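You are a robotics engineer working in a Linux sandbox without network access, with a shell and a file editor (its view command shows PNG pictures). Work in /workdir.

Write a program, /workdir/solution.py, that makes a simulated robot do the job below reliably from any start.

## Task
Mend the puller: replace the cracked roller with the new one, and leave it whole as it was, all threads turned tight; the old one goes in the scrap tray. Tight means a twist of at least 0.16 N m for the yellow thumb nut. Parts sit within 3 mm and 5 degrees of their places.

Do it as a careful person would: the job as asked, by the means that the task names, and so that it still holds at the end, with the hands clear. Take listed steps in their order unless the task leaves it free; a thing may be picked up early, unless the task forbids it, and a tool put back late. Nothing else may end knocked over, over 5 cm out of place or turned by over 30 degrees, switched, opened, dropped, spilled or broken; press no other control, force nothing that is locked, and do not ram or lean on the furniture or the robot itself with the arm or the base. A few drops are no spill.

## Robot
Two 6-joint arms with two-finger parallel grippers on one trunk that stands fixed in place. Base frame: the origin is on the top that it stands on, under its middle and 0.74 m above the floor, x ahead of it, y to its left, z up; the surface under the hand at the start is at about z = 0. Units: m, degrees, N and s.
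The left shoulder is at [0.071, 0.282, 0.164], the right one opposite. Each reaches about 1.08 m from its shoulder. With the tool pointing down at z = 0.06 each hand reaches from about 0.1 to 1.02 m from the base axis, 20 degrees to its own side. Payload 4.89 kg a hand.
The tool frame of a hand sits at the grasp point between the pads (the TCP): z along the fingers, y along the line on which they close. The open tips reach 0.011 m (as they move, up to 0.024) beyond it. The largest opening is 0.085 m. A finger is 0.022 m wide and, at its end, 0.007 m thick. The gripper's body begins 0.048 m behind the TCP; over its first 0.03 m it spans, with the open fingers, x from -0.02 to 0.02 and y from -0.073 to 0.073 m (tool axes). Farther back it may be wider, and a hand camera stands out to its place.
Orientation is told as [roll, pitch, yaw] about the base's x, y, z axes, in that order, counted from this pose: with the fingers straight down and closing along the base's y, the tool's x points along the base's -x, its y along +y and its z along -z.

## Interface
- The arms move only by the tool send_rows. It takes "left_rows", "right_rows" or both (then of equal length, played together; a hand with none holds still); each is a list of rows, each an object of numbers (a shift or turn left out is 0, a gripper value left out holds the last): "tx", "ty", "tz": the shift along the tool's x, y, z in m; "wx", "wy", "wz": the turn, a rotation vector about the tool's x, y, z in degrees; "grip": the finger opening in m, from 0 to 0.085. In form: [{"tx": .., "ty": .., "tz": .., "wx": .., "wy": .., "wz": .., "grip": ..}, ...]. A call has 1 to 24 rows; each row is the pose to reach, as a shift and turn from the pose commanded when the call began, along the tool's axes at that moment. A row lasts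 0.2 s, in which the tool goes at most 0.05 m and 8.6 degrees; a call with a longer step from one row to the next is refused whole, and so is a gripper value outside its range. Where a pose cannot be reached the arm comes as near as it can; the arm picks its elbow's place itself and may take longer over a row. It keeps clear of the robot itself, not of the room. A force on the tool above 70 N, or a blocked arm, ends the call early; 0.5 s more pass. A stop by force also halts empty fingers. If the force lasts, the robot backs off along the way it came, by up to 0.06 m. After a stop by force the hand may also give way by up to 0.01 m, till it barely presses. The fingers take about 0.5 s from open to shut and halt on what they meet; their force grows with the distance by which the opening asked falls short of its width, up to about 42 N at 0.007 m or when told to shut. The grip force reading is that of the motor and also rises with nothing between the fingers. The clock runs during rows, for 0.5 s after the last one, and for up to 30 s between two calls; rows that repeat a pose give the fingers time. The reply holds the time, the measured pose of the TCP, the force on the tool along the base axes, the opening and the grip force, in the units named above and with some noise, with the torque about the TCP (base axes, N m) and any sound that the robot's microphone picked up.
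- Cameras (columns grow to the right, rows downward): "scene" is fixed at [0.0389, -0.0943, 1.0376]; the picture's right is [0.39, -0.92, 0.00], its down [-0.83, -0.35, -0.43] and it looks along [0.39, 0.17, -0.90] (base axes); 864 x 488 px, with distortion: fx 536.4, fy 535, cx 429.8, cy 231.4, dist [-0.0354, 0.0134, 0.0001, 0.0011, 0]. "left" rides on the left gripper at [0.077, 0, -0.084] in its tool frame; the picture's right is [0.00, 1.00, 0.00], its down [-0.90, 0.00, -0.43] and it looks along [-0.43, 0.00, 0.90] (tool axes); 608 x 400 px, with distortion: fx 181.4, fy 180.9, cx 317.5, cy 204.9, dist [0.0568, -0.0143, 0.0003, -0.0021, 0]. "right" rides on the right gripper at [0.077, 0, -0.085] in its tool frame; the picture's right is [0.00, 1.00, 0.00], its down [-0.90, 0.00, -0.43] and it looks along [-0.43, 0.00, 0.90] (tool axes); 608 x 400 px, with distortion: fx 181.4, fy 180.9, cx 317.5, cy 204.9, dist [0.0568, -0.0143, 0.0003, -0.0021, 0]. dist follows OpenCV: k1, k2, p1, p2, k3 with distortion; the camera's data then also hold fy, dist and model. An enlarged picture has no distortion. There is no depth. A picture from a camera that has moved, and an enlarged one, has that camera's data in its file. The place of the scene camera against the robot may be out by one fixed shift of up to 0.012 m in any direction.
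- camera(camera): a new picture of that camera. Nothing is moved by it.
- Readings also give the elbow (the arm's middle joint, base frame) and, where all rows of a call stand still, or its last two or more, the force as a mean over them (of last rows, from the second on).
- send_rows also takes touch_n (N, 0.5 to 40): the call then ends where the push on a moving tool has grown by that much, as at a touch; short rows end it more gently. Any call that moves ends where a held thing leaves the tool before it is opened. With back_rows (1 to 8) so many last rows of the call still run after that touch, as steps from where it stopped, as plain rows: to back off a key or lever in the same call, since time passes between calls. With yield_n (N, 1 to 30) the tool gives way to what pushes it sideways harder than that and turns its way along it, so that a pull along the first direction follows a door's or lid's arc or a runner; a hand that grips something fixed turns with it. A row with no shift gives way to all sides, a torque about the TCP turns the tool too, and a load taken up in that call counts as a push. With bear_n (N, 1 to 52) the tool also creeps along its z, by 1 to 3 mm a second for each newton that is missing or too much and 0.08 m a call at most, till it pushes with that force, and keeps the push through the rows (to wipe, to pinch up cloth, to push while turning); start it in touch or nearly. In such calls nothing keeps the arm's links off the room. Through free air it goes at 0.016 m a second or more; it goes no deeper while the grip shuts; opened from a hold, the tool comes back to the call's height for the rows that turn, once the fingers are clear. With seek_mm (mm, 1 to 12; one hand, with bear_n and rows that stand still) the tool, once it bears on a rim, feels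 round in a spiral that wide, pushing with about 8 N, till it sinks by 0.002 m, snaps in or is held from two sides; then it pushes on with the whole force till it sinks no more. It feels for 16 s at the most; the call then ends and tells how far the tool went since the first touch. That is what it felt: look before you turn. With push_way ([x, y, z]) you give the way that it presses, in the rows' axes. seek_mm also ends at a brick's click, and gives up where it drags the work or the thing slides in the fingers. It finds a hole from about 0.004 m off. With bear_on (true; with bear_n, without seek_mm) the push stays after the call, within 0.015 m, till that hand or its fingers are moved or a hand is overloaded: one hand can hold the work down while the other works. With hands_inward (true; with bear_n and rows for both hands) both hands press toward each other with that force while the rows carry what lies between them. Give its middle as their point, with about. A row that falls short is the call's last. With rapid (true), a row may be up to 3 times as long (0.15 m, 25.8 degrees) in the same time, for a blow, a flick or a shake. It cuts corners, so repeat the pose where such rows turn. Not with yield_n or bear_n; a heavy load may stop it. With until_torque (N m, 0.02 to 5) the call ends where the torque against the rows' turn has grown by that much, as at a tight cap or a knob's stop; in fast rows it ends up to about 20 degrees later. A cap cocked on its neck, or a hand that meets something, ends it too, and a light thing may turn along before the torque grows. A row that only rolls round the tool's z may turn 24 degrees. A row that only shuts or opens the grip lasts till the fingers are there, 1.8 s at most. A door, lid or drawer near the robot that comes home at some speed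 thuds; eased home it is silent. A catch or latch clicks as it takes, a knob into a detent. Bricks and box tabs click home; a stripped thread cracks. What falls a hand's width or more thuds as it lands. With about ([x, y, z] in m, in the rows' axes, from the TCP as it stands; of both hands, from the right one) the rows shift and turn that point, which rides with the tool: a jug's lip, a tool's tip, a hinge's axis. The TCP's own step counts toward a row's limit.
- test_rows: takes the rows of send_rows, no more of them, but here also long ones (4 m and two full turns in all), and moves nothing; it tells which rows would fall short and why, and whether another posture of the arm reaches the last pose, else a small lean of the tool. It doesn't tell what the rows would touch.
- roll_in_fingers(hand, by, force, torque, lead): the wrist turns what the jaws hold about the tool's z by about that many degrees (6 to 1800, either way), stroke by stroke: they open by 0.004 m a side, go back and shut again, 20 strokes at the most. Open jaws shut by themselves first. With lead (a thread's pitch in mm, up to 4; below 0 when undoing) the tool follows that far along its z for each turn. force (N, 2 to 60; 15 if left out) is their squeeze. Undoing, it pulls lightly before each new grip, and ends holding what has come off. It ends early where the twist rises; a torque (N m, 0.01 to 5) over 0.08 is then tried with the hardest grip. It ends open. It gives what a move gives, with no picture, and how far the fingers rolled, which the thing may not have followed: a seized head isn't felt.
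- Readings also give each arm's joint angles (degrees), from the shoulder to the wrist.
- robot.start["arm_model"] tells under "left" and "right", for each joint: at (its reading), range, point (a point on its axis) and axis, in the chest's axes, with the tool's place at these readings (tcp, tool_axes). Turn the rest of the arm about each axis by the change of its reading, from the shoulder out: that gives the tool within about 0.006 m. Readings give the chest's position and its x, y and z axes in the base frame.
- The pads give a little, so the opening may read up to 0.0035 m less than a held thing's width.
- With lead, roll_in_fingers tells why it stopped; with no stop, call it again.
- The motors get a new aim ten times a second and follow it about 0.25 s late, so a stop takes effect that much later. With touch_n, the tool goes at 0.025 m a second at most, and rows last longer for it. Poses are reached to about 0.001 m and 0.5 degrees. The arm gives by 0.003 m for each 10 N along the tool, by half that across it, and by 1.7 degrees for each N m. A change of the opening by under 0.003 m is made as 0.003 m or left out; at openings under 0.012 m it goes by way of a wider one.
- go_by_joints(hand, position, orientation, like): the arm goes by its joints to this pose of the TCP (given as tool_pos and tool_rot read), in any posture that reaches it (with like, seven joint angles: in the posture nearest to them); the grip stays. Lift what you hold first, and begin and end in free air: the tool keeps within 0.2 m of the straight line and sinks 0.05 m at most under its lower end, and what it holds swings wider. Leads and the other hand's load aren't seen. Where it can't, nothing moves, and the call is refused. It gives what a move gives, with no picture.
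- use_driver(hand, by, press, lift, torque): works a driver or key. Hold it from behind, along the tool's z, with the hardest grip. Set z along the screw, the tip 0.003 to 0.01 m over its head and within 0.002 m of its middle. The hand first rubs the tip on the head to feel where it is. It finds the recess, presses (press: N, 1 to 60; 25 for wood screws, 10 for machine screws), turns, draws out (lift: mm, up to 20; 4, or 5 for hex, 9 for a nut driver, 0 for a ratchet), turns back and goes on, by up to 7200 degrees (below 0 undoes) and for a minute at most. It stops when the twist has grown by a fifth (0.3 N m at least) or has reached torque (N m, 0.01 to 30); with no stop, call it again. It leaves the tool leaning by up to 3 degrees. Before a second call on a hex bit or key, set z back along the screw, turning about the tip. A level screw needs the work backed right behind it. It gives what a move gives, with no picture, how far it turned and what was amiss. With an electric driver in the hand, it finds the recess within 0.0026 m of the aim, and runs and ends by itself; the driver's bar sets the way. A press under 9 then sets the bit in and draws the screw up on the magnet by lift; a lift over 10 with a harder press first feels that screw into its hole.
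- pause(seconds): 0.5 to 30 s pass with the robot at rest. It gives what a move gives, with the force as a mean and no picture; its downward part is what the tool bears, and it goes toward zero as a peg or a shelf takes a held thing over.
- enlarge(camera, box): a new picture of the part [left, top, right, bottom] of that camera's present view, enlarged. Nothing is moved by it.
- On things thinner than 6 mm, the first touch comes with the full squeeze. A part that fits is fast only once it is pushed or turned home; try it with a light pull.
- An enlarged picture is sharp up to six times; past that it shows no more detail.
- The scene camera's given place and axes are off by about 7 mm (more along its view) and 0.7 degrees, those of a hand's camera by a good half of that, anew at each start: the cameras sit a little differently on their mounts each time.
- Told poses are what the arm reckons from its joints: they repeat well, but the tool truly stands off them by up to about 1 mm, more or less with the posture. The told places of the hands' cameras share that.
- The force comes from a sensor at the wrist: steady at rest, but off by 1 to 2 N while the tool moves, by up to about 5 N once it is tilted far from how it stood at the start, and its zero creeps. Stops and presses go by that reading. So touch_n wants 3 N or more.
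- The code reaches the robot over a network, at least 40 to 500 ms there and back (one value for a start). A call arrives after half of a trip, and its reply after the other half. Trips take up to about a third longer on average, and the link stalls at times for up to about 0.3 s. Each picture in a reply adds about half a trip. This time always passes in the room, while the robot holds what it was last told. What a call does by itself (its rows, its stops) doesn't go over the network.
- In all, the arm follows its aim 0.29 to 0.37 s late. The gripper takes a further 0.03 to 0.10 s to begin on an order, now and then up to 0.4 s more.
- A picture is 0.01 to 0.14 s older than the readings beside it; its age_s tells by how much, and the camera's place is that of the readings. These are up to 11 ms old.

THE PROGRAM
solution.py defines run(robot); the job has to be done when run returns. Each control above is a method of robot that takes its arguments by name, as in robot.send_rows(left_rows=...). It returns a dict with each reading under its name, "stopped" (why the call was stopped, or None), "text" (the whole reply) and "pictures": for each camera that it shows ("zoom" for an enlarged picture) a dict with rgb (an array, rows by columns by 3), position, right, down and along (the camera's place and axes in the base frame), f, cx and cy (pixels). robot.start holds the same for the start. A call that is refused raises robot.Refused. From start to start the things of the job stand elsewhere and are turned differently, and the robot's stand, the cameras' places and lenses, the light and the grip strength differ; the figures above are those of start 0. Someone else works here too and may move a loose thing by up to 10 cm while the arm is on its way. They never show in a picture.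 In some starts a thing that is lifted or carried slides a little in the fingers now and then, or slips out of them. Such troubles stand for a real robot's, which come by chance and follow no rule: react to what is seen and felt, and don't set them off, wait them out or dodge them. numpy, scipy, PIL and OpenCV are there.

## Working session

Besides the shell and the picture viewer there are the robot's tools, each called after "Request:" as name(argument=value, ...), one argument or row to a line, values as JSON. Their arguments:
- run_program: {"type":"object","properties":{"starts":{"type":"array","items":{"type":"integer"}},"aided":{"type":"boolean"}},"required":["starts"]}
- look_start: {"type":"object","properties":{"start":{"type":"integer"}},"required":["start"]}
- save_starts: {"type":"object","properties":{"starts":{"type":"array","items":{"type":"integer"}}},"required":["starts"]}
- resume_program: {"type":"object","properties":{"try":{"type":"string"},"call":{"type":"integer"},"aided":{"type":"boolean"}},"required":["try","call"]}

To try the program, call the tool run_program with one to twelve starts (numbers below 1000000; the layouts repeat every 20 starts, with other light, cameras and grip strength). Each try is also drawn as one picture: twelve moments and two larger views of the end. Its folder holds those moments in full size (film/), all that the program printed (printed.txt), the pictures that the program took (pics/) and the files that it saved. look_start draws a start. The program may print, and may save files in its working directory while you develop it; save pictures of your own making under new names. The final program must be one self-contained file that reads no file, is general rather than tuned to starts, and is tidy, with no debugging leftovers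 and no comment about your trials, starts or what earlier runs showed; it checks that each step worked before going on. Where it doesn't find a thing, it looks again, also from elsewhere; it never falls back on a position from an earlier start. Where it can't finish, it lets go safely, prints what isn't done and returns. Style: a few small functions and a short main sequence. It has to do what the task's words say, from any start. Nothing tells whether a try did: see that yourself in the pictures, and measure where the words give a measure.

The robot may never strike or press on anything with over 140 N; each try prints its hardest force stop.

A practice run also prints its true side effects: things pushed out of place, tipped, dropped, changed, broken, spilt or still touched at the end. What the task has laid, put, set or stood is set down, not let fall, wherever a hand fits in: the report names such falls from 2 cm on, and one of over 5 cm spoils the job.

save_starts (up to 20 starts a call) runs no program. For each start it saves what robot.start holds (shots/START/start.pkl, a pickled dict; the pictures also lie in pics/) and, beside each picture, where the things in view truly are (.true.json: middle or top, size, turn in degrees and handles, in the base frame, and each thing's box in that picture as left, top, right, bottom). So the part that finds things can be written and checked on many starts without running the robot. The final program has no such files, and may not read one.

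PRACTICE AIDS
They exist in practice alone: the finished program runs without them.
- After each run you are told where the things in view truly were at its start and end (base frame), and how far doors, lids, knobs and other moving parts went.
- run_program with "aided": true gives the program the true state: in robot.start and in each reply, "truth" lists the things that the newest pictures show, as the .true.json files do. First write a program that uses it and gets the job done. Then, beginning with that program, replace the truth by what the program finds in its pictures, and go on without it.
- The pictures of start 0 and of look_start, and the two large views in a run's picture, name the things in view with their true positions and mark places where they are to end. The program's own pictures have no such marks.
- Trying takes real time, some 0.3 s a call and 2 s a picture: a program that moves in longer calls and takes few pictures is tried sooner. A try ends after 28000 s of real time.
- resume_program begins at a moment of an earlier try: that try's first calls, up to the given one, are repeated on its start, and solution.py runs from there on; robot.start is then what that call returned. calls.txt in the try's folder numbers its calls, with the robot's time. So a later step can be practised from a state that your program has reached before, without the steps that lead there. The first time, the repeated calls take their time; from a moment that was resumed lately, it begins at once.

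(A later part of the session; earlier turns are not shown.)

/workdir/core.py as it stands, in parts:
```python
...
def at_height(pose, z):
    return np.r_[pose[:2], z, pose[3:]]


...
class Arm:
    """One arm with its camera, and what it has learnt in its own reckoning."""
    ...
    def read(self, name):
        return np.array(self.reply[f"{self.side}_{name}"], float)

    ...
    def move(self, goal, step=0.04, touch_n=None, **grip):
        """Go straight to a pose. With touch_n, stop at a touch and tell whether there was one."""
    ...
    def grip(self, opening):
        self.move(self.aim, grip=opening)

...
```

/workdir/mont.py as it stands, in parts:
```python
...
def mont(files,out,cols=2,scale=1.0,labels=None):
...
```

Request:
run_program(
  starts=[706,710,711,712,713,714,715,718,721,727,737,739],
)

```text
start 706: the program ran to its end; ended at 989 s after 529 calls; force stops 0; side effects: none; picture: runs/061_start706/film.png
truly, at the start (base frame, m): new roller middle [0.035, 0.236, 0.02], turned 40.0 degrees; guide flange middle [0.15, 0.124, 0.098], turned -90.0 degrees; yellow thumb nut middle [0.15, 0.124, 0.114], turned -90.0 degrees; cracked roller middle [0.15, 0.124, 0.07], turned -90.0 degrees; scrap tray top [0.15, -0.17, 0.004], turned 90.0 degrees; leaflet middle [0.391, 0.004, 0.133], turned -108.0 degrees; scrap tray middle [0.15, -0.17, 0.015], turned -90.0 degrees; thread cone middle [0.303, -0.3, 0.068], turned 3.0 degrees
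truly, at the end (base frame, m): new roller middle [0.15, 0.124, 0.07], turned 25.0 degrees; guide flange middle [0.15, 0.124, 0.098], turned -75.0 degrees; yellow thumb nut middle [0.15, 0.124, 0.114], turned 77.0 degrees; cracked roller middle [0.149, -0.169, 0.024], turned -150.0 degrees; scrap tray top [0.15, -0.17, 0.004], turned 90.0 degrees; thread cone middle [0.303, -0.3, 0.068], turned 3.0 degrees; leaflet middle [0.391, 0.004, 0.133], turned -108.0 degrees
The nut held against 0.26 N m and is drawn up with 0.50 N m.

start 710: the program ran to its end; ended at 1021 s after 578 calls; force stops 0; side effects: none; picture: runs/061_start710/film.png
truly, at the start (base frame, m): new roller middle [0.213, 0.344, 0.02], turned 154.0 degrees; guide flange middle [0.3, 0.074, 0.098], turned -90.0 degrees; yellow thumb nut middle [0.3, 0.074, 0.114], turned -90.0 degrees; cracked roller middle [0.3, 0.074, 0.07], turned -90.0 degrees; scrap tray top [0.3, -0.22, 0.004], turned 90.0 degrees; leaflet middle [0.545, -0.027, 0.133], turned -77.0 degrees; thread cone middle [0.453, -0.35, 0.068], turned 3.0 degrees
truly, at the end (base frame, m): new roller middle [0.3, 0.074, 0.07], turned 144.0 degrees; guide flange middle [0.3, 0.074, 0.098], turned -90.0 degrees; yellow thumb nut middle [0.3, 0.074, 0.114], turned 113.0 degrees; cracked roller middle [0.302, -0.222, 0.024], turned -150.0 degrees; scrap tray top [0.3, -0.22, 0.004], turned 90.0 degrees; thread cone middle [0.453, -0.35, 0.068], turned 3.0 degrees; leaflet middle [0.545, -0.027, 0.133], turned -77.0 degrees; scrap tray middle [0.3, -0.22, 0.015], turned -90.0 degrees
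Setback: the new roller slipped out of the fingers
The nut held against 0.25 N m and is drawn up with 0.29 N m.

start 711: the program ran to its end; ended at 877 s after 549 calls; force stops 0; side effects: none; picture: runs/061_start711/film.png
truly, at the start (base frame, m): guide flange middle [0.2, -0.026, 0.098], turned -90.0 degrees; yellow thumb nut middle [0.2, -0.026, 0.114], turned -90.0 degrees; cracked roller middle [0.2, -0.026, 0.07], turned -90.0 degrees; scrap tray top [0.2, -0.32, 0.004], turned 90.0 degrees; leaflet middle [0.496, -0.183, 0.133], turned -90.0 degrees; thread cone middle [0.353, -0.45, 0.068], turned 3.0 degrees
truly, at the end (base frame, m): new roller middle [0.2, -0.026, 0.07], turned 24.0 degrees; guide flange middle [0.2, -0.026, 0.098], turned -90.0 degrees; yellow thumb nut middle [0.2, -0.026, 0.114], turned 126.0 degrees; cracked roller middle [0.201, -0.322, 0.024], turned -135.0 degrees; scrap tray top [0.2, -0.32, 0.004], turned 90.0 degrees; leaflet middle [0.496, -0.183, 0.133], turned -90.0 degrees; thread cone middle [0.353, -0.45, 0.068], turned 3.0 degrees
The nut held against 0.23 N m and is drawn up with 0.31 N m.

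start 712: the program ran to its end; ended at 961 s after 521 calls; force stops 0; side effects: none; picture: runs/061_start712/film.png
truly, at the start (base frame, m): new roller middle [0.356, 0.154, 0.02], turned 98.0 degrees; guide flange middle [0.25, 0.124, 0.098], turned -90.0 degrees; yellow thumb nut middle [0.25, 0.124, 0.114], turned -90.0 degrees; cracked roller middle [0.25, 0.124, 0.07], turned -90.0 degrees; scrap tray top [0.25, -0.17, 0.004], turned 90.0 degrees; leaflet middle [0.55, 0.163, 0.133], turned -94.0 degrees; thread cone middle [0.403, -0.3, 0.068], turned 3.0 degrees
truly, at the end (base frame, m): new roller middle [0.25, 0.124, 0.07], turned 85.0 degrees; guide flange middle [0.25, 0.124, 0.098], turned -90.0 degrees; yellow thumb nut middle [0.25, 0.124, 0.114], turned 137.0 degrees; cracked roller middle [0.253, -0.168, 0.024], turned -150.0 degrees; scrap tray top [0.25, -0.17, 0.004], turned 90.0 degrees; leaflet middle [0.55, 0.163, 0.133], turned -94.0 degrees; thread cone middle [0.403, -0.3, 0.068], turned 3.0 degrees
The nut held against 0.23 N m and is drawn up with 0.33 N m.

start 713: the program ran to its end; ended at 1046 s after 585 calls; force stops 0; side effects: none; picture: runs/061_start713/film.png
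truly, at the start (base frame, m): new roller middle [0.214, 0.107, 0.02], turned 37.0 degrees; guide flange middle [0.3, 0.124, 0.098], turned -90.0 degrees; yellow thumb nut middle [0.3, 0.124, 0.114], turned -90.0 degrees; cracked roller middle [0.3, 0.124, 0.07], turned -90.0 degrees; scrap tray top [0.3, -0.17, 0.004], turned 90.0 degrees; leaflet middle [0.551, 0.053, 0.133], turned -85.0 degrees; thread cone middle [0.453, -0.3, 0.068], turned 3.0 degrees; scrap tray middle [0.3, -0.17, 0.015], turned -90.0 degrees
truly, at the end (base frame, m): new roller middle [0.3, 0.124, 0.07], turned -33.0 degrees; guide flange middle [0.3, 0.124, 0.098], turned -90.0 degrees; yellow thumb nut middle [0.3, 0.124, 0.114], turned 125.0 degrees; cracked roller middle [0.299, -0.168, 0.024], turned -30.0 degrees; scrap tray top [0.3, -0.17, 0.004], turned 90.0 degrees; thread cone middle [0.453, -0.3, 0.068], turned 3.0 degrees; leaflet middle [0.551, 0.053, 0.133], turned -85.0 degrees
The nut held against 0.25 N m and is drawn up with 0.29 N m.

start 714: the program ran to its end; ended at 884 s after 518 calls; force stops 0; side effects: none; picture: runs/061_start714/film.png
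truly, at the start (base frame, m): new roller middle [0.307, 0.069, 0.02], turned 44.0 degrees; guide flange middle [0.2, 0.024, 0.098], turned -90.0 degrees; yellow thumb nut middle [0.2, 0.024, 0.114], turned -90.0 degrees; cracked roller middle [0.2, 0.024, 0.07], turned -90.0 degrees; scrap tray top [0.2, -0.27, 0.004], turned 90.0 degrees; leaflet middle [0.503, 0.061, 0.133], turned -86.0 degrees; thread cone middle [0.353, -0.4, 0.068], turned 3.0 degrees; scrap tray middle [0.2, -0.27, 0.015], turned -90.0 degrees
truly, at the end (base frame, m): new roller middle [0.2, 0.024, 0.07], turned 27.0 degrees; guide flange middle [0.2, 0.024, 0.098], turned -90.0 degrees; yellow thumb nut middle [0.2, 0.024, 0.114], turned 102.0 degrees; cracked roller middle [0.201, -0.273, 0.024], turned -149.0 degrees; scrap tray top [0.201, -0.27, 0.004], turned 90.0 degrees; leaflet middle [0.503, 0.061, 0.133], turned -86.0 degrees; thread cone middle [0.353, -0.4, 0.068], turned 3.0 degrees
The nut held against 0.29 N m and is drawn up with 0.45 N m.

start 715: the program ran to its end; ended at 986 s after 553 calls; force stops 0; side effects: none; picture: runs/061_start715/film.png
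truly, at the start (base frame, m): new roller middle [0.334, 0.258, 0.02], turned -11.0 degrees; guide flange middle [0.3, 0.074, 0.098], turned -90.0 degrees; yellow thumb nut middle [0.3, 0.074, 0.114], turned -90.0 degrees; cracked roller middle [0.3, 0.074, 0.07], turned -90.0 degrees; scrap tray top [0.3, -0.22, 0.004], turned 90.0 degrees; leaflet middle [0.547, 0.006, 0.133], turned -106.0 degrees; thread cone middle [0.453, -0.35, 0.068], turned 3.0 degrees; scrap tray middle [0.3, -0.22, 0.015], turned -90.0 degrees
truly, at the end (base frame, m): new roller middle [0.3, 0.074, 0.07], turned 31.0 degrees; guide flange middle [0.3, 0.074, 0.098], turned -90.0 degrees; yellow thumb nut middle [0.3, 0.074, 0.114], turned 136.0 degrees; cracked roller middle [0.302, -0.222, 0.024], turned -135.0 degrees; scrap tray top [0.3, -0.22, 0.004], turned 90.0 degrees; thread cone middle [0.453, -0.35, 0.068], turned 3.0 degrees; leaflet middle [0.547, 0.006, 0.133], turned -106.0 degrees; scrap tray middle [0.3, -0.22, 0.015], turned -90.0 degrees
The nut held against 0.27 N m and is drawn up with 0.52 N m.

start 718: the program ran to its end; ended at 1004 s after 639 calls; force stops 0; side effects: none; picture: runs/061_start718/film.png
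truly, at the start (base frame, m): new roller middle [0.163, 0.274, 0.02], turned 131.0 degrees; guide flange middle [0.15, 0.124, 0.098], turned -90.0 degrees; yellow thumb nut middle [0.15, 0.124, 0.114], turned -90.0 degrees; cracked roller middle [0.15, 0.124, 0.07], turned -90.0 degrees; scrap tray top [0.15, -0.17, 0.004], turned 90.0 degrees; leaflet middle [0.415, -0.008, 0.133], turned -93.0 degrees; thread cone middle [0.303, -0.3, 0.068], turned 3.0 degrees; scrap tray middle [0.15, -0.17, 0.015], turned -90.0 degrees
truly, at the end (base frame, m): new roller middle [0.15, 0.124, 0.07], turned 145.0 degrees; guide flange middle [0.15, 0.124, 0.098], turned -17.0 degrees; yellow thumb nut middle [0.15, 0.124, 0.114], turned 164.0 degrees; cracked roller middle [0.151, -0.168, 0.024], turned -164.0 degrees; scrap tray top [0.15, -0.17, 0.004], turned 90.0 degrees; thread cone middle [0.303, -0.3, 0.068], turned 3.0 degrees; leaflet middle [0.415, -0.008, 0.133], turned -93.0 degrees
Setback: the cracked roller slipped out of the fingers
The nut held against 0.30 N m and is drawn up with 0.48 N m.

start 721: the program ran to its end; ended at 877 s after 536 calls; force stops 0; side effects: none; picture: runs/061_start721/film.png
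truly, at the start (base frame, m): new roller middle [0.373, 0.108, 0.02], turned 21.0 degrees; guide flange middle [0.25, 0.074, 0.098], turned -90.0 degrees; yellow thumb nut middle [0.25, 0.074, 0.114], turned -90.0 degrees; cracked roller middle [0.25, 0.074, 0.07], turned -90.0 degrees; scrap tray top [0.25, -0.22, 0.004], turned 90.0 degrees; leaflet middle [0.54, -0.061, 0.133], turned -89.0 degrees; thread cone middle [0.403, -0.35, 0.068], turned 3.0 degrees; scrap tray middle [0.25, -0.22, 0.015], turned -90.0 degrees
truly, at the end (base frame, m): new roller middle [0.25, 0.074, 0.07], turned 84.0 degrees; guide flange middle [0.25, 0.074, 0.098], turned -90.0 degrees; yellow thumb nut middle [0.25, 0.074, 0.114], turned 143.0 degrees; cracked roller middle [0.253, -0.223, 0.024], turned -45.0 degrees; scrap tray top [0.25, -0.22, 0.004], turned 90.0 degrees; thread cone middle [0.403, -0.35, 0.068], turned 3.0 degrees; leaflet middle [0.54, -0.061, 0.133], turned -89.0 degrees
The nut held against 0.26 N m and is drawn up with 0.30 N m.

start 727: the program ran to its end; ended at 1052 s after 542 calls; force stops 0; side effects: none; picture: runs/061_start727/film.png
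truly, at the start (base frame, m): new roller middle [0.333, 0.173, 0.02], turned -170.0 degrees; guide flange middle [0.25, 0.074, 0.098], turned -90.0 degrees; yellow thumb nut middle [0.25, 0.074, 0.114], turned -90.0 degrees; cracked roller middle [0.25, 0.074, 0.07], turned -90.0 degrees; scrap tray top [0.25, -0.22, 0.004], turned 90.0 degrees; leaflet middle [0.494, 0.081, 0.133], turned -85.0 degrees; thread cone middle [0.403, -0.35, 0.068], turned 3.0 degrees
truly, at the end (base frame, m): new roller middle [0.25, 0.074, 0.07], turned -145.0 degrees; guide flange middle [0.25, 0.074, 0.098], turned -90.0 degrees; yellow thumb nut middle [0.25, 0.074, 0.114], turned 147.0 degrees; cracked roller middle [0.251, -0.222, 0.024], turned -50.0 degrees; scrap tray top [0.25, -0.22, 0.004], turned 90.0 degrees; thread cone middle [0.403, -0.35, 0.068], turned 3.0 degrees; leaflet middle [0.494, 0.081, 0.133], turned -85.0 degrees
The nut held against 0.31 N m and is drawn up with 0.37 N m.

start 737: the program ran to its end; ended at 1080 s after 751 calls; force stops 0; side effects: none; picture: runs/061_start737/film.png
truly, at the start (base frame, m): new roller middle [0.104, 0.051, 0.02], turned -65.0 degrees; guide flange middle [0.2, 0.024, 0.098], turned -90.0 degrees; yellow thumb nut middle [0.2, 0.024, 0.114], turned -90.0 degrees; cracked roller middle [0.2, 0.024, 0.07], turned -90.0 degrees; scrap tray top [0.2, -0.27, 0.004], turned 90.0 degrees; leaflet middle [0.462, -0.118, 0.133], turned -100.0 degrees; thread cone middle [0.353, -0.4, 0.068], turned 3.0 degrees
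truly, at the end (base frame, m): new roller middle [0.2, 0.024, 0.07], turned -36.0 degrees; guide flange middle [0.2, 0.024, 0.098], turned -90.0 degrees; yellow thumb nut middle [0.2, 0.024, 0.114], turned 127.0 degrees; cracked roller middle [0.202, -0.273, 0.024], turned -135.0 degrees; scrap tray top [0.201, -0.27, 0.004], turned 90.0 degrees; leaflet middle [0.462, -0.118, 0.133], turned -100.0 degrees; thread cone middle [0.353, -0.4, 0.068], turned 3.0 degrees
Setback: the new roller is no longer where it was
Setback: the new roller is no longer where it was
Setback: the new roller is no longer where it was
Setback: the new roller is no longer where it was
The nut held against 0.31 N m and is drawn up with 0.29 N m.

start 739: the program ran to its end; ended at 1336 s after 751 calls; force stops 0; side effects: none; picture: runs/061_start739/film.png
truly, at the start (base frame, m): new roller middle [0.248, 0.218, 0.02], turned 109.0 degrees; guide flange middle [0.3, -0.026, 0.098], turned -90.0 degrees; yellow thumb nut middle [0.3, -0.026, 0.114], turned -90.0 degrees; cracked roller middle [0.3, -0.026, 0.07], turned -90.0 degrees; scrap tray top [0.3, -0.32, 0.004], turned 90.0 degrees; thread cone middle [0.453, -0.45, 0.068], turned 3.0 degrees; leaflet middle [0.531, -0.039, 0.133], turned -96.0 degrees; scrap tray middle [0.3, -0.32, 0.015], turned -90.0 degrees
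truly, at the end (base frame, m): new roller middle [0.3, -0.026, 0.07], turned 84.0 degrees; guide flange middle [0.3, -0.026, 0.098], turned -90.0 degrees; yellow thumb nut middle [0.3, -0.026, 0.114], turned 170.0 degrees; cracked roller middle [0.3, -0.318, 0.024], turned -120.0 degrees; scrap tray top [0.3, -0.32, 0.004], turned 90.0 degrees; thread cone middle [0.453, -0.45, 0.068], turned 3.0 degrees; leaflet middle [0.531, -0.039, 0.133], turned -96.0 degrees; scrap tray middle [0.3, -0.32, 0.015], turned -90.0 degrees
Setback: the cracked roller slipped out of the fingers
Setback: the thumb nut has shifted in the fingers
Setback: the thumb nut has to be set down and taken anew
The nut held against 0.25 N m and is drawn up with 0.30 N m.
```

```bash
cd /workdir; for s in 737 739; do echo $s; ls runs/061_start$s/pics | grep zoom.png | tr '\n' ' ' | sed 's/_zoom.png//g'; echo; done; ls runs/061_start737 runs/061_start737/pics | head -20; cat mont.py; grep -c . runs/061_start737/calls.txt
```

```text
737
017 023 030 038 047 055 061 068 076 095 100 107 115 125 133 139 146 154 169 174 184 217 222 231 261 266 274 322 327 343 348 357 371 376 381 386 397 410 415 441 454 460 486 499 505 545 556 589 602 607 617 627 648 661 666 673 688 692 702 706 719 724 734 744 780 
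739
017 023 031 039 048 056 063 070 078 097 103 110 118 127 135 142 149 156 171 177 186 219 224 233 263 268 276 294 299 308 336 341 357 362 372 382 400 413 419 428 440 450 463 468 474 479 486 490 507 511 515 521 525 531 536 550 554 567 572 582 592 614 619 624 629 636 640 654 659 668 697 702 709 713 727 732 741 751 788 
runs/061_start737:
calls.txt
film
film.png
pics
printed.txt
solution.py

runs/061_start737/pics:
000_left.json
000_left.png
000_right.json
000_right.png
000_scene.json
000_scene.png
008_right.json
008_right.png
012_right.json
012_right.png
016_right.json
import sys, cv2, numpy as np
def mont(files,out,cols=2,scale=1.0,labels=None):
    ims=[cv2.imread(f) if isinstance(f,str) else f for f in files]
    ims=[cv2.resize(i,None,fx=scale,fy=scale,interpolation=cv2.INTER_AREA if scale<1 else cv2.INTER_CUBIC) for i in ims]
    h=max(i.shape[0] for i in ims); w=max(i.shape[1] for i in ims)
    rows=(len(ims)+cols-1)//cols
    M=np.zeros((rows*h,cols*w,3),np.uint8)
    for k,i in enumerate(ims):
        r,c=divmod(k,cols); M[r*h:r*h+i.shape[0],c*w:c*w+i.shape[1]]=i
        l=labels[k] if labels else (files[k][-28:] if isinstance(files[k],str) else str(k))
        cv2.putText(M,l,(c*w+4,r*h+14),0,0.45,(0,255,0),1)
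    cv2.imwrite(out,M)
if __name__=='__main__':
    mont(sys.argv[4:],sys.argv[1],int(sys.argv[2]),float(sys.argv[3]))
751
```

```bash
cd /workdir && python - <<'EOF'
from mont import mont
import cv2
def m(s,ns,out,cols):
    ims=[cv2.resize(cv2.imread(f'runs/061_start{s}/pics/{n}_zoom.png'),(210,210),interpolation=cv2.INTER_AREA) for n in ns]
    mont(ims,out,cols,1.0,[f'{s} {n}' for n in ns])
m(737,'343 348 357 371 376 381 386 397 410 415 441 454 460 486 499 505 545 556'.split(),'/tmp/a.png',6)
m(739,'654 659 668 697 702 709 713 727 732 741 751 788'.split(),'/tmp/b.png',6)
EOF
```

```text
(no output)
```

View /tmp/a.png

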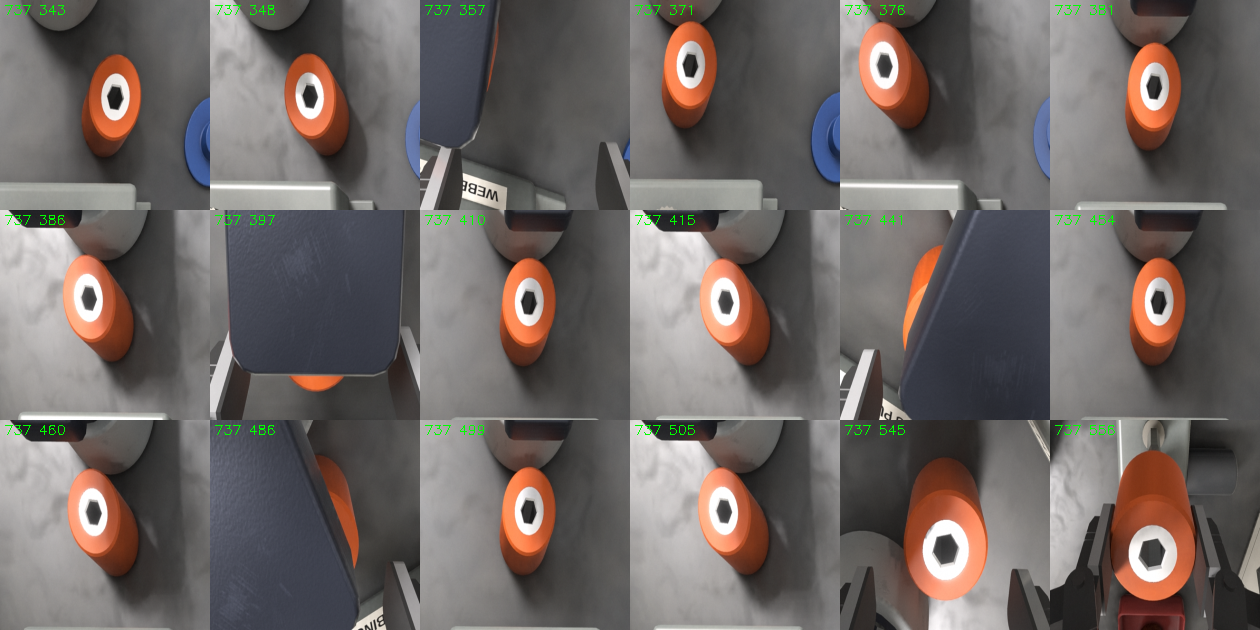

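View /tmp/b.png

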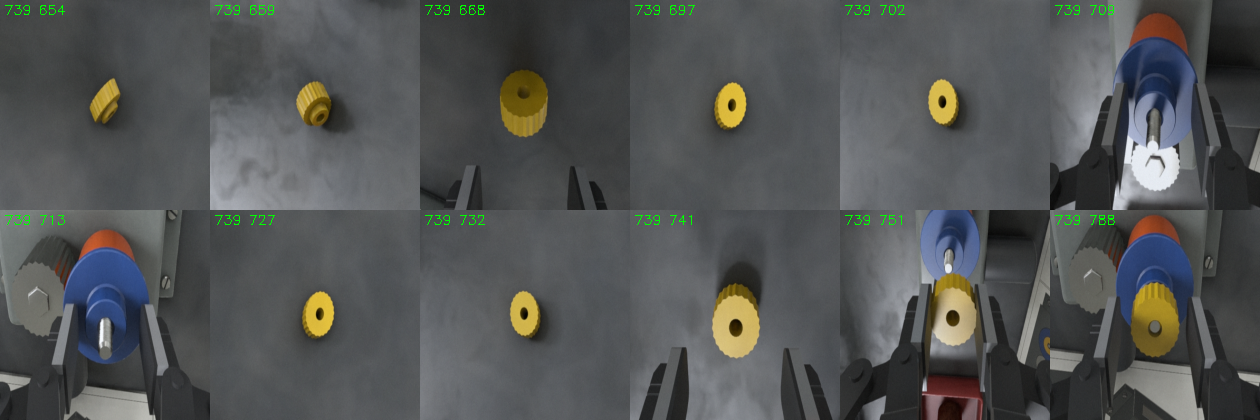

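```bash
cd /workdir && python - <<'EOF'
from mont import mont
import cv2
ns='567 572 582 592 614 619 624 629 636 640'.split()
ims=[cv2.resize(cv2.imread(f'runs/061_start739/pics/{n}_zoom.png'),(230,230),interpolation=cv2.INTER_AREA) for n in ns]
mont(ims,'/tmp/b.png',5,1.0,ns)
EOF
cat > exp2.py <<'EOF'

def run(robot):
    arm = Arm(robot, "left")
    out = []
    for _ in range(45):
        arm.move(arm.aim + [0, 0, 0, 0, 0, -1])
        out.append(round(float(arm.read('torque')[2]), 2))
        if 'heard' in arm.reply['text']:
            out.append([l for l in arm.reply['text'].split('\n') if 'heard' in l])
    print(out)
    arm.grip(0.046)
    arm.move(at_height(arm.aim, 0.2))
EOF
cat core.py exp2.py > solution.py
```

```text
(no output)
```

View /tmp/b.png

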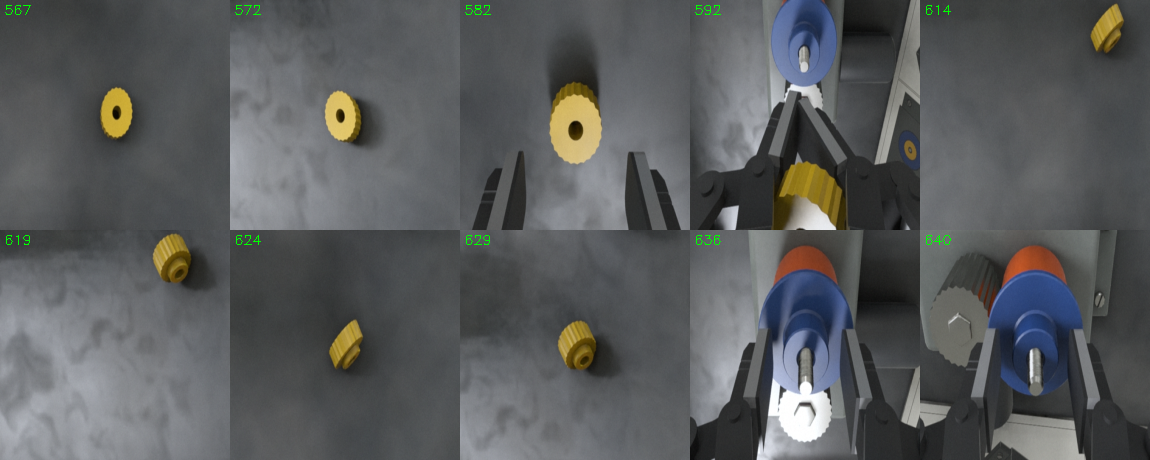

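Request:
resume_program(
  try="runs/058_start416",
  call=546,
)

```text
start 416: the program ran to its end; ended at 993 s after 47 calls; force stops 0; side effects: none; picture: runs/062_start416/film.png
truly, at the start (base frame, m): new roller middle [0.226, 0.198, 0.02], turned -98.0 degrees; guide flange middle [0.3, 0.024, 0.098], turned -90.0 degrees; yellow thumb nut middle [0.3, 0.024, 0.114], turned -90.0 degrees; cracked roller middle [0.3, 0.024, 0.07], turned -90.0 degrees; scrap tray top [0.3, -0.27, 0.004], turned 90.0 degrees; leaflet middle [0.532, 0.093, 0.133], turned -91.0 degrees; thread cone middle [0.453, -0.4, 0.068], turned 3.0 degrees; scrap tray middle [0.3, -0.27, 0.015], turned -90.0 degrees
truly, at the end (base frame, m): new roller middle [0.3, 0.024, 0.07], turned -35.0 degrees; guide flange middle [0.3, 0.024, 0.098], turned -90.0 degrees; yellow thumb nut middle [0.3, 0.024, 0.114], turned 135.0 degrees; cracked roller middle [0.296, -0.27, 0.024], turned -135.0 degrees; scrap tray top [0.3, -0.27, 0.004], turned 90.0 degrees; leaflet middle [0.532, 0.093, 0.133], turned -91.0 degrees; scrap tray middle [0.3, -0.27, 0.015], turned -90.0 degrees; thread cone middle [0.453, -0.4, 0.068], turned 3.0 degrees
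[0.32, 0.31, 0.35, 0.34, 0.34, 0.34, 0.33, 0.33, 0.56, 0.52, 0.5, 0.52, 0.48, 0.46, 0.45, 0.44, 0.41, 0.39, 0.36, 0.35, 0.27, 0.32, 0.28, 0.27, 0.19, 0.17, 0.26, 0.33, 0.39, 0.45, 0.5, 0.55, 0.61, 0.68, 0.74, 0.63, 0.58, 0.58, 0.55, 0.55, 0.55, 0.47, 0.49, 0.47, 0.45]
```

```bash
cd /workdir && cp core.py solution.py && cmp solution.py runs/061_start739/solution.py && echo restored
```

```text
restored
```

Request:
run_program(
  starts=[800,802,803,804,805,808,809,816,826,831,837,838],
)

```text
start 800: the program ran to its end; ended at 909 s after 538 calls; force stops 0; side effects: none; picture: runs/063_start800/film.png
truly, at the start (base frame, m): new roller middle [0.343, 0.23, 0.02], turned 41.0 degrees; guide flange middle [0.3, 0.024, 0.098], turned -90.0 degrees; yellow thumb nut middle [0.3, 0.024, 0.114], turned -90.0 degrees; cracked roller middle [0.3, 0.024, 0.07], turned -90.0 degrees; scrap tray top [0.3, -0.27, 0.004], turned 90.0 degrees; leaflet middle [0.546, -0.043, 0.133], turned -93.0 degrees; thread cone middle [0.453, -0.4, 0.068], turned 3.0 degrees
truly, at the end (base frame, m): new roller middle [0.3, 0.024, 0.07], turned 85.0 degrees; guide flange middle [0.3, 0.024, 0.098], turned -90.0 degrees; yellow thumb nut middle [0.3, 0.024, 0.114], turned 134.0 degrees; cracked roller middle [0.3, -0.27, 0.024], turned -45.0 degrees; scrap tray top [0.3, -0.27, 0.004], turned 90.0 degrees; thread cone middle [0.453, -0.4, 0.068], turned 3.0 degrees; leaflet middle [0.546, -0.043, 0.133], turned -93.0 degrees; scrap tray middle [0.3, -0.27, 0.015], turned -90.0 degrees
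Setback: the guide flange is no longer where it was
The nut held against 0.26 N m and is drawn up with 0.58 N m.

start 802: the program ran to its end; ended at 928 s after 557 calls; force stops 0; side effects: none; picture: runs/063_start802/film.png
truly, at the start (base frame, m): new roller middle [0.18, 0.127, 0.02], turned 170.0 degrees; guide flange middle [0.3, 0.024, 0.098], turned -90.0 degrees; yellow thumb nut middle [0.3, 0.024, 0.114], turned -90.0 degrees; cracked roller middle [0.3, 0.024, 0.07], turned -90.0 degrees; scrap tray top [0.3, -0.27, 0.004], turned 90.0 degrees; leaflet middle [0.546, 0.105, 0.133], turned -80.0 degrees; thread cone middle [0.453, -0.4, 0.068], turned 3.0 degrees
truly, at the end (base frame, m): new roller middle [0.3, 0.024, 0.07], turned -155.0 degrees; guide flange middle [0.3, 0.024, 0.098], turned -90.0 degrees; yellow thumb nut middle [0.3, 0.024, 0.114], turned 96.0 degrees; cracked roller middle [0.299, -0.27, 0.024], turned -150.0 degrees; scrap tray top [0.3, -0.27, 0.004], turned 90.0 degrees; thread cone middle [0.453, -0.4, 0.068], turned 3.0 degrees; leaflet middle [0.546, 0.105, 0.133], turned -80.0 degrees; scrap tray middle [0.3, -0.27, 0.015], turned -90.0 degrees
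The nut held against 0.29 N m and is drawn up with 0.32 N m.

start 803: the program ran to its end; ended at 1015 s after 588 calls; force stops 0; side effects: none; picture: runs/063_start803/film.png
truly, at the start (base frame, m): new roller middle [0.215, 0.143, 0.02], turned -180.0 degrees; guide flange middle [0.25, -0.026, 0.098], turned -90.0 degrees; yellow thumb nut middle [0.25, -0.026, 0.114], turned -90.0 degrees; cracked roller middle [0.25, -0.026, 0.07], turned -90.0 degrees; scrap tray top [0.25, -0.32, 0.004], turned 90.0 degrees; leaflet middle [0.571, 0.042, 0.133], turned -91.0 degrees; thread cone middle [0.403, -0.45, 0.068], turned 3.0 degrees; scrap tray middle [0.25, -0.32, 0.015], turned -90.0 degrees
truly, at the end (base frame, m): new roller middle [0.25, -0.026, 0.07], turned 148.0 degrees; guide flange middle [0.25, -0.026, 0.098], turned -114.0 degrees; yellow thumb nut middle [0.25, -0.026, 0.114], turned 105.0 degrees; cracked roller middle [0.251, -0.323, 0.024], turned -119.0 degrees; scrap tray top [0.251, -0.319, 0.004], turned 90.0 degrees; thread cone middle [0.403, -0.45, 0.068], turned 3.0 degrees; leaflet middle [0.571, 0.042, 0.133], turned -91.0 degrees
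Setback: the guide flange slipped out of the fingers
The nut held against 0.24 N m and is drawn up with 0.29 N m.

start 804: the program ran to its end; ended at 1067 s after 576 calls; force stops 0; side effects: none; picture: runs/063_start804/film.png
truly, at the start (base frame, m): new roller middle [0.244, 0.246, 0.02], turned 52.0 degrees; guide flange middle [0.3, 0.074, 0.098], turned -90.0 degrees; yellow thumb nut middle [0.3, 0.074, 0.114], turned -90.0 degrees; cracked roller middle [0.3, 0.074, 0.07], turned -90.0 degrees; scrap tray top [0.3, -0.22, 0.004], turned 90.0 degrees; leaflet middle [0.564, -0.008, 0.133], turned -106.0 degrees; thread cone middle [0.453, -0.35, 0.068], turned 3.0 degrees; scrap tray middle [0.3, -0.22, 0.015], turned -90.0 degrees
truly, at the end (base frame, m): new roller middle [0.3, 0.074, 0.07], turned 25.0 degrees; guide flange middle [0.3, 0.074, 0.098], turned -75.0 degrees; yellow thumb nut middle [0.3, 0.074, 0.114], turned 107.0 degrees; cracked roller middle [0.301, -0.217, 0.024], turned -34.0 degrees; scrap tray top [0.3, -0.22, 0.004], turned 90.0 degrees; thread cone middle [0.453, -0.35, 0.068], turned 3.0 degrees; leaflet middle [0.564, -0.008, 0.133], turned -106.0 degrees; scrap tray middle [0.3, -0.22, 0.015], turned -90.0 degrees
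Setback: the cracked roller slipped out of the fingers
The nut held against 0.31 N m and is drawn up with 0.41 N m.

start 805: the program ran to its end; ended at 983 s after 508 calls; force stops 0; side effects: none; picture: runs/063_start805/film.png
truly, at the start (base frame, m): new roller middle [0.138, 0.084, 0.02], turned -60.0 degrees; guide flange middle [0.25, 0.074, 0.098], turned -90.0 degrees; yellow thumb nut middle [0.25, 0.074, 0.114], turned -90.0 degrees; cracked roller middle [0.25, 0.074, 0.07], turned -90.0 degrees; scrap tray top [0.25, -0.22, 0.004], turned 90.0 degrees; leaflet middle [0.504, 0.08, 0.133], turned -94.0 degrees; thread cone middle [0.403, -0.35, 0.068], turned 3.0 degrees; scrap tray middle [0.25, -0.22, 0.015], turned -90.0 degrees
truly, at the end (base frame, m): new roller middle [0.25, 0.074, 0.07], turned -36.0 degrees; guide flange middle [0.25, 0.074, 0.098], turned -90.0 degrees; yellow thumb nut middle [0.25, 0.074, 0.114], turned 122.0 degrees; cracked roller middle [0.252, -0.221, 0.024], turned -135.0 degrees; scrap tray top [0.25, -0.22, 0.004], turned 90.0 degrees; thread cone middle [0.403, -0.35, 0.068], turned 3.0 degrees; leaflet middle [0.504, 0.08, 0.133], turned -94.0 degrees
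The nut held against 0.20 N m and is drawn up with 0.29 N m.

start 808: the program ran to its end; ended at 957 s after 612 calls; force stops 0; side effects: none; picture: runs/063_start808/film.png
truly, at the start (base frame, m): new roller middle [0.387, 0.253, 0.02], turned 10.0 degrees; guide flange middle [0.3, 0.124, 0.098], turned -90.0 degrees; yellow thumb nut middle [0.3, 0.124, 0.114], turned -90.0 degrees; cracked roller middle [0.3, 0.124, 0.07], turned -90.0 degrees; scrap tray top [0.3, -0.17, 0.004], turned 90.0 degrees; leaflet middle [0.547, 0.197, 0.133], turned -94.0 degrees; thread cone middle [0.453, -0.3, 0.068], turned 3.0 degrees; scrap tray middle [0.3, -0.17, 0.015], turned -90.0 degrees
truly, at the end (base frame, m): new roller middle [0.3, 0.124, 0.07], turned 27.0 degrees; guide flange middle [0.3, 0.124, 0.098], turned -90.0 degrees; yellow thumb nut middle [0.3, 0.124, 0.114], turned 36.0 degrees; cracked roller middle [0.3, -0.168, 0.024], turned -135.0 degrees; scrap tray top [0.3, -0.17, 0.004], turned 90.0 degrees; leaflet middle [0.547, 0.197, 0.133], turned -94.0 degrees; thread cone middle [0.453, -0.3, 0.068], turned 3.0 degrees
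Setback: the new roller is no longer where it was
The nut held against 0.20 N m and is drawn up with 0.29 N m.

start 809: the program ran to its end; ended at 1179 s after 616 calls; force stops 0; side effects: none; picture: runs/063_start809/film.png
truly, at the start (base frame, m): new roller middle [0.18, 0.023, 0.02], turned 49.0 degrees; guide flange middle [0.3, 0.074, 0.098], turned -90.0 degrees; yellow thumb nut middle [0.3, 0.074, 0.114], turned -90.0 degrees; cracked roller middle [0.3, 0.074, 0.07], turned -90.0 degrees; scrap tray top [0.3, -0.22, 0.004], turned 90.0 degrees; leaflet middle [0.516, 0.104, 0.133], turned -95.0 degrees; thread cone middle [0.453, -0.35, 0.068], turned 3.0 degrees; scrap tray middle [0.3, -0.22, 0.015], turned -90.0 degrees
truly, at the end (base frame, m): new roller middle [0.3, 0.074, 0.07], turned 86.0 degrees; guide flange middle [0.3, 0.074, 0.098], turned -90.0 degrees; yellow thumb nut middle [0.3, 0.074, 0.114], turned 47.0 degrees; cracked roller middle [0.301, -0.222, 0.024], turned -45.0 degrees; scrap tray top [0.3, -0.22, 0.004], turned 90.0 degrees; thread cone middle [0.453, -0.35, 0.068], turned 3.0 degrees; leaflet middle [0.516, 0.104, 0.133], turned -95.0 degrees; scrap tray middle [0.3, -0.22, 0.015], turned -90.0 degrees
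Setback: the thumb nut is no longer where it was
The nut held against 0.22 N m and is drawn up with 0.54 N m.

start 816: the program ran to its end; ended at 970 s after 590 calls; force stops 0; side effects: none; picture: runs/063_start816/film.png
truly, at the start (base frame, m): new roller middle [0.226, 0.198, 0.02], turned -98.0 degrees; guide flange middle [0.3, 0.024, 0.098], turned -90.0 degrees; yellow thumb nut middle [0.3, 0.024, 0.114], turned -90.0 degrees; cracked roller middle [0.3, 0.024, 0.07], turned -90.0 degrees; scrap tray top [0.3, -0.27, 0.004], turned 90.0 degrees; leaflet middle [0.532, 0.093, 0.133], turned -91.0 degrees; thread cone middle [0.453, -0.4, 0.068], turned 3.0 degrees; scrap tray middle [0.3, -0.27, 0.015], turned -90.0 degrees
truly, at the end (base frame, m): new roller middle [0.3, 0.024, 0.07], turned -85.0 degrees; guide flange middle [0.3, 0.024, 0.098], turned -90.0 degrees; yellow thumb nut middle [0.3, 0.024, 0.114], turned 124.0 degrees; cracked roller middle [0.3, -0.27, 0.024], turned -35.0 degrees; scrap tray top [0.3, -0.27, 0.004], turned 90.0 degrees; thread cone middle [0.453, -0.4, 0.068], turned 3.0 degrees; leaflet middle [0.532, 0.093, 0.133], turned -91.0 degrees; scrap tray middle [0.3, -0.27, 0.015], turned -90.0 degrees
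Setback: the cracked roller slipped out of the fingers
Setback: the guide flange slipped out of the fingers
The nut held against 0.21 N m and is drawn up with 0.30 N m.

start 826: the program ran to its end; ended at 976 s after 598 calls; force stops 0; side effects: none; picture: runs/063_start826/film.png
truly, at the start (base frame, m): new roller middle [0.036, 0.236, 0.02], turned 40.0 degrees; guide flange middle [0.15, 0.124, 0.098], turned -90.0 degrees; yellow thumb nut middle [0.15, 0.124, 0.114], turned -90.0 degrees; cracked roller middle [0.15, 0.124, 0.07], turned -90.0 degrees; scrap tray top [0.15, -0.17, 0.004], turned 90.0 degrees; leaflet middle [0.391, 0.004, 0.133], turned -108.0 degrees; scrap tray middle [0.15, -0.17, 0.015], turned -90.0 degrees; thread cone middle [0.303, -0.3, 0.068], turned 3.0 degrees
truly, at the end (base frame, m): new roller middle [0.15, 0.124, 0.07], turned 85.0 degrees; guide flange middle [0.15, 0.124, 0.098], turned -90.0 degrees; yellow thumb nut middle [0.15, 0.124, 0.114], turned -10.0 degrees; cracked roller middle [0.152, -0.169, 0.024], turned -165.0 degrees; scrap tray top [0.15, -0.17, 0.004], turned 90.0 degrees; thread cone middle [0.303, -0.3, 0.068], turned 3.0 degrees; leaflet middle [0.391, 0.004, 0.133], turned -108.0 degrees
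The nut held against 0.21 N m and is drawn up with 0.31 N m.

start 831: the program ran to its end; ended at 970 s after 582 calls; force stops 0; side effects: none; picture: runs/063_start831/film.png
truly, at the start (base frame, m): new roller middle [0.05, 0.21, 0.02], turned -44.0 degrees; guide flange middle [0.2, -0.026, 0.098], turned -90.0 degrees; yellow thumb nut middle [0.2, -0.026, 0.114], turned -90.0 degrees; cracked roller middle [0.2, -0.026, 0.07], turned -90.0 degrees; scrap tray top [0.2, -0.32, 0.004], turned 90.0 degrees; leaflet middle [0.496, -0.183, 0.133], turned -90.0 degrees; thread cone middle [0.353, -0.45, 0.068], turned 3.0 degrees; scrap tray middle [0.2, -0.32, 0.015], turned -90.0 degrees
truly, at the end (base frame, m): new roller middle [0.2, -0.026, 0.07], turned 24.0 degrees; guide flange middle [0.2, -0.026, 0.098], turned 106.0 degrees; yellow thumb nut middle [0.2, -0.026, 0.114], turned 31.0 degrees; cracked roller middle [0.192, -0.321, 0.024], turned -150.0 degrees; scrap tray top [0.2, -0.32, 0.004], turned 90.0 degrees; leaflet middle [0.496, -0.183, 0.133], turned -90.0 degrees; thread cone middle [0.353, -0.45, 0.068], turned 3.0 degrees
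Setback: the guide flange is no longer where it was
The nut held against 0.31 N m and is drawn up with 0.31 N m.

start 837: the program ran to its end; ended at 1117 s after 743 calls; force stops 0; side effects: none; picture: runs/063_start837/film.png
truly, at the start (base frame, m): new roller middle [0.104, 0.051, 0.02], turned -65.0 degrees; guide flange middle [0.2, 0.024, 0.098], turned -90.0 degrees; yellow thumb nut middle [0.2, 0.024, 0.114], turned -90.0 degrees; cracked roller middle [0.2, 0.024, 0.07], turned -90.0 degrees; scrap tray top [0.2, -0.27, 0.004], turned 90.0 degrees; leaflet middle [0.462, -0.118, 0.133], turned -100.0 degrees; thread cone middle [0.353, -0.4, 0.068], turned 3.0 degrees
truly, at the end (base frame, m): new roller middle [0.2, 0.024, 0.07], turned -154.0 degrees; guide flange middle [0.2, 0.024, 0.098], turned -89.0 degrees; yellow thumb nut middle [0.2, 0.024, 0.114], turned -12.0 degrees; cracked roller middle [0.205, -0.274, 0.024], turned -135.0 degrees; scrap tray top [0.2, -0.27, 0.004], turned 90.0 degrees; leaflet middle [0.462, -0.118, 0.133], turned -100.0 degrees; thread cone middle [0.353, -0.4, 0.068], turned 3.0 degrees
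Setback: the thumb nut slipped out of the fingers
Setback: the guide flange slipped out of the fingers
Setback: the thumb nut has to be set down and taken anew
The nut held against 0.26 N m and is drawn up with 0.29 N m.

start 838: the program ran to its end; ended at 985 s after 546 calls; force stops 0; side effects: none; picture: runs/063_start838/film.png
truly, at the start (base frame, m): new roller middle [0.163, 0.274, 0.02], turned 131.0 degrees; guide flange middle [0.15, 0.124, 0.098], turned -90.0 degrees; yellow thumb nut middle [0.15, 0.124, 0.114], turned -90.0 degrees; cracked roller middle [0.15, 0.124, 0.07], turned -90.0 degrees; scrap tray top [0.15, -0.17, 0.004], turned 90.0 degrees; leaflet middle [0.415, -0.008, 0.133], turned -93.0 degrees
truly, at the end (base frame, m): new roller middle [0.15, 0.124, 0.07], turned 84.0 degrees; guide flange middle [0.15, 0.124, 0.098], turned -162.0 degrees; yellow thumb nut middle [0.15, 0.124, 0.114], turned -162.0 degrees; cracked roller middle [0.15, -0.168, 0.024], turned -170.0 degrees; scrap tray top [0.15, -0.17, 0.004], turned 90.0 degrees; thread cone middle [0.303, -0.3, 0.068], turned 3.0 degrees; leaflet middle [0.415, -0.008, 0.133], turned -93.0 degrees
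Setback: the guide flange is no longer where it was
The nut held against 0.21 N m and is drawn up with 0.45 N m.
```

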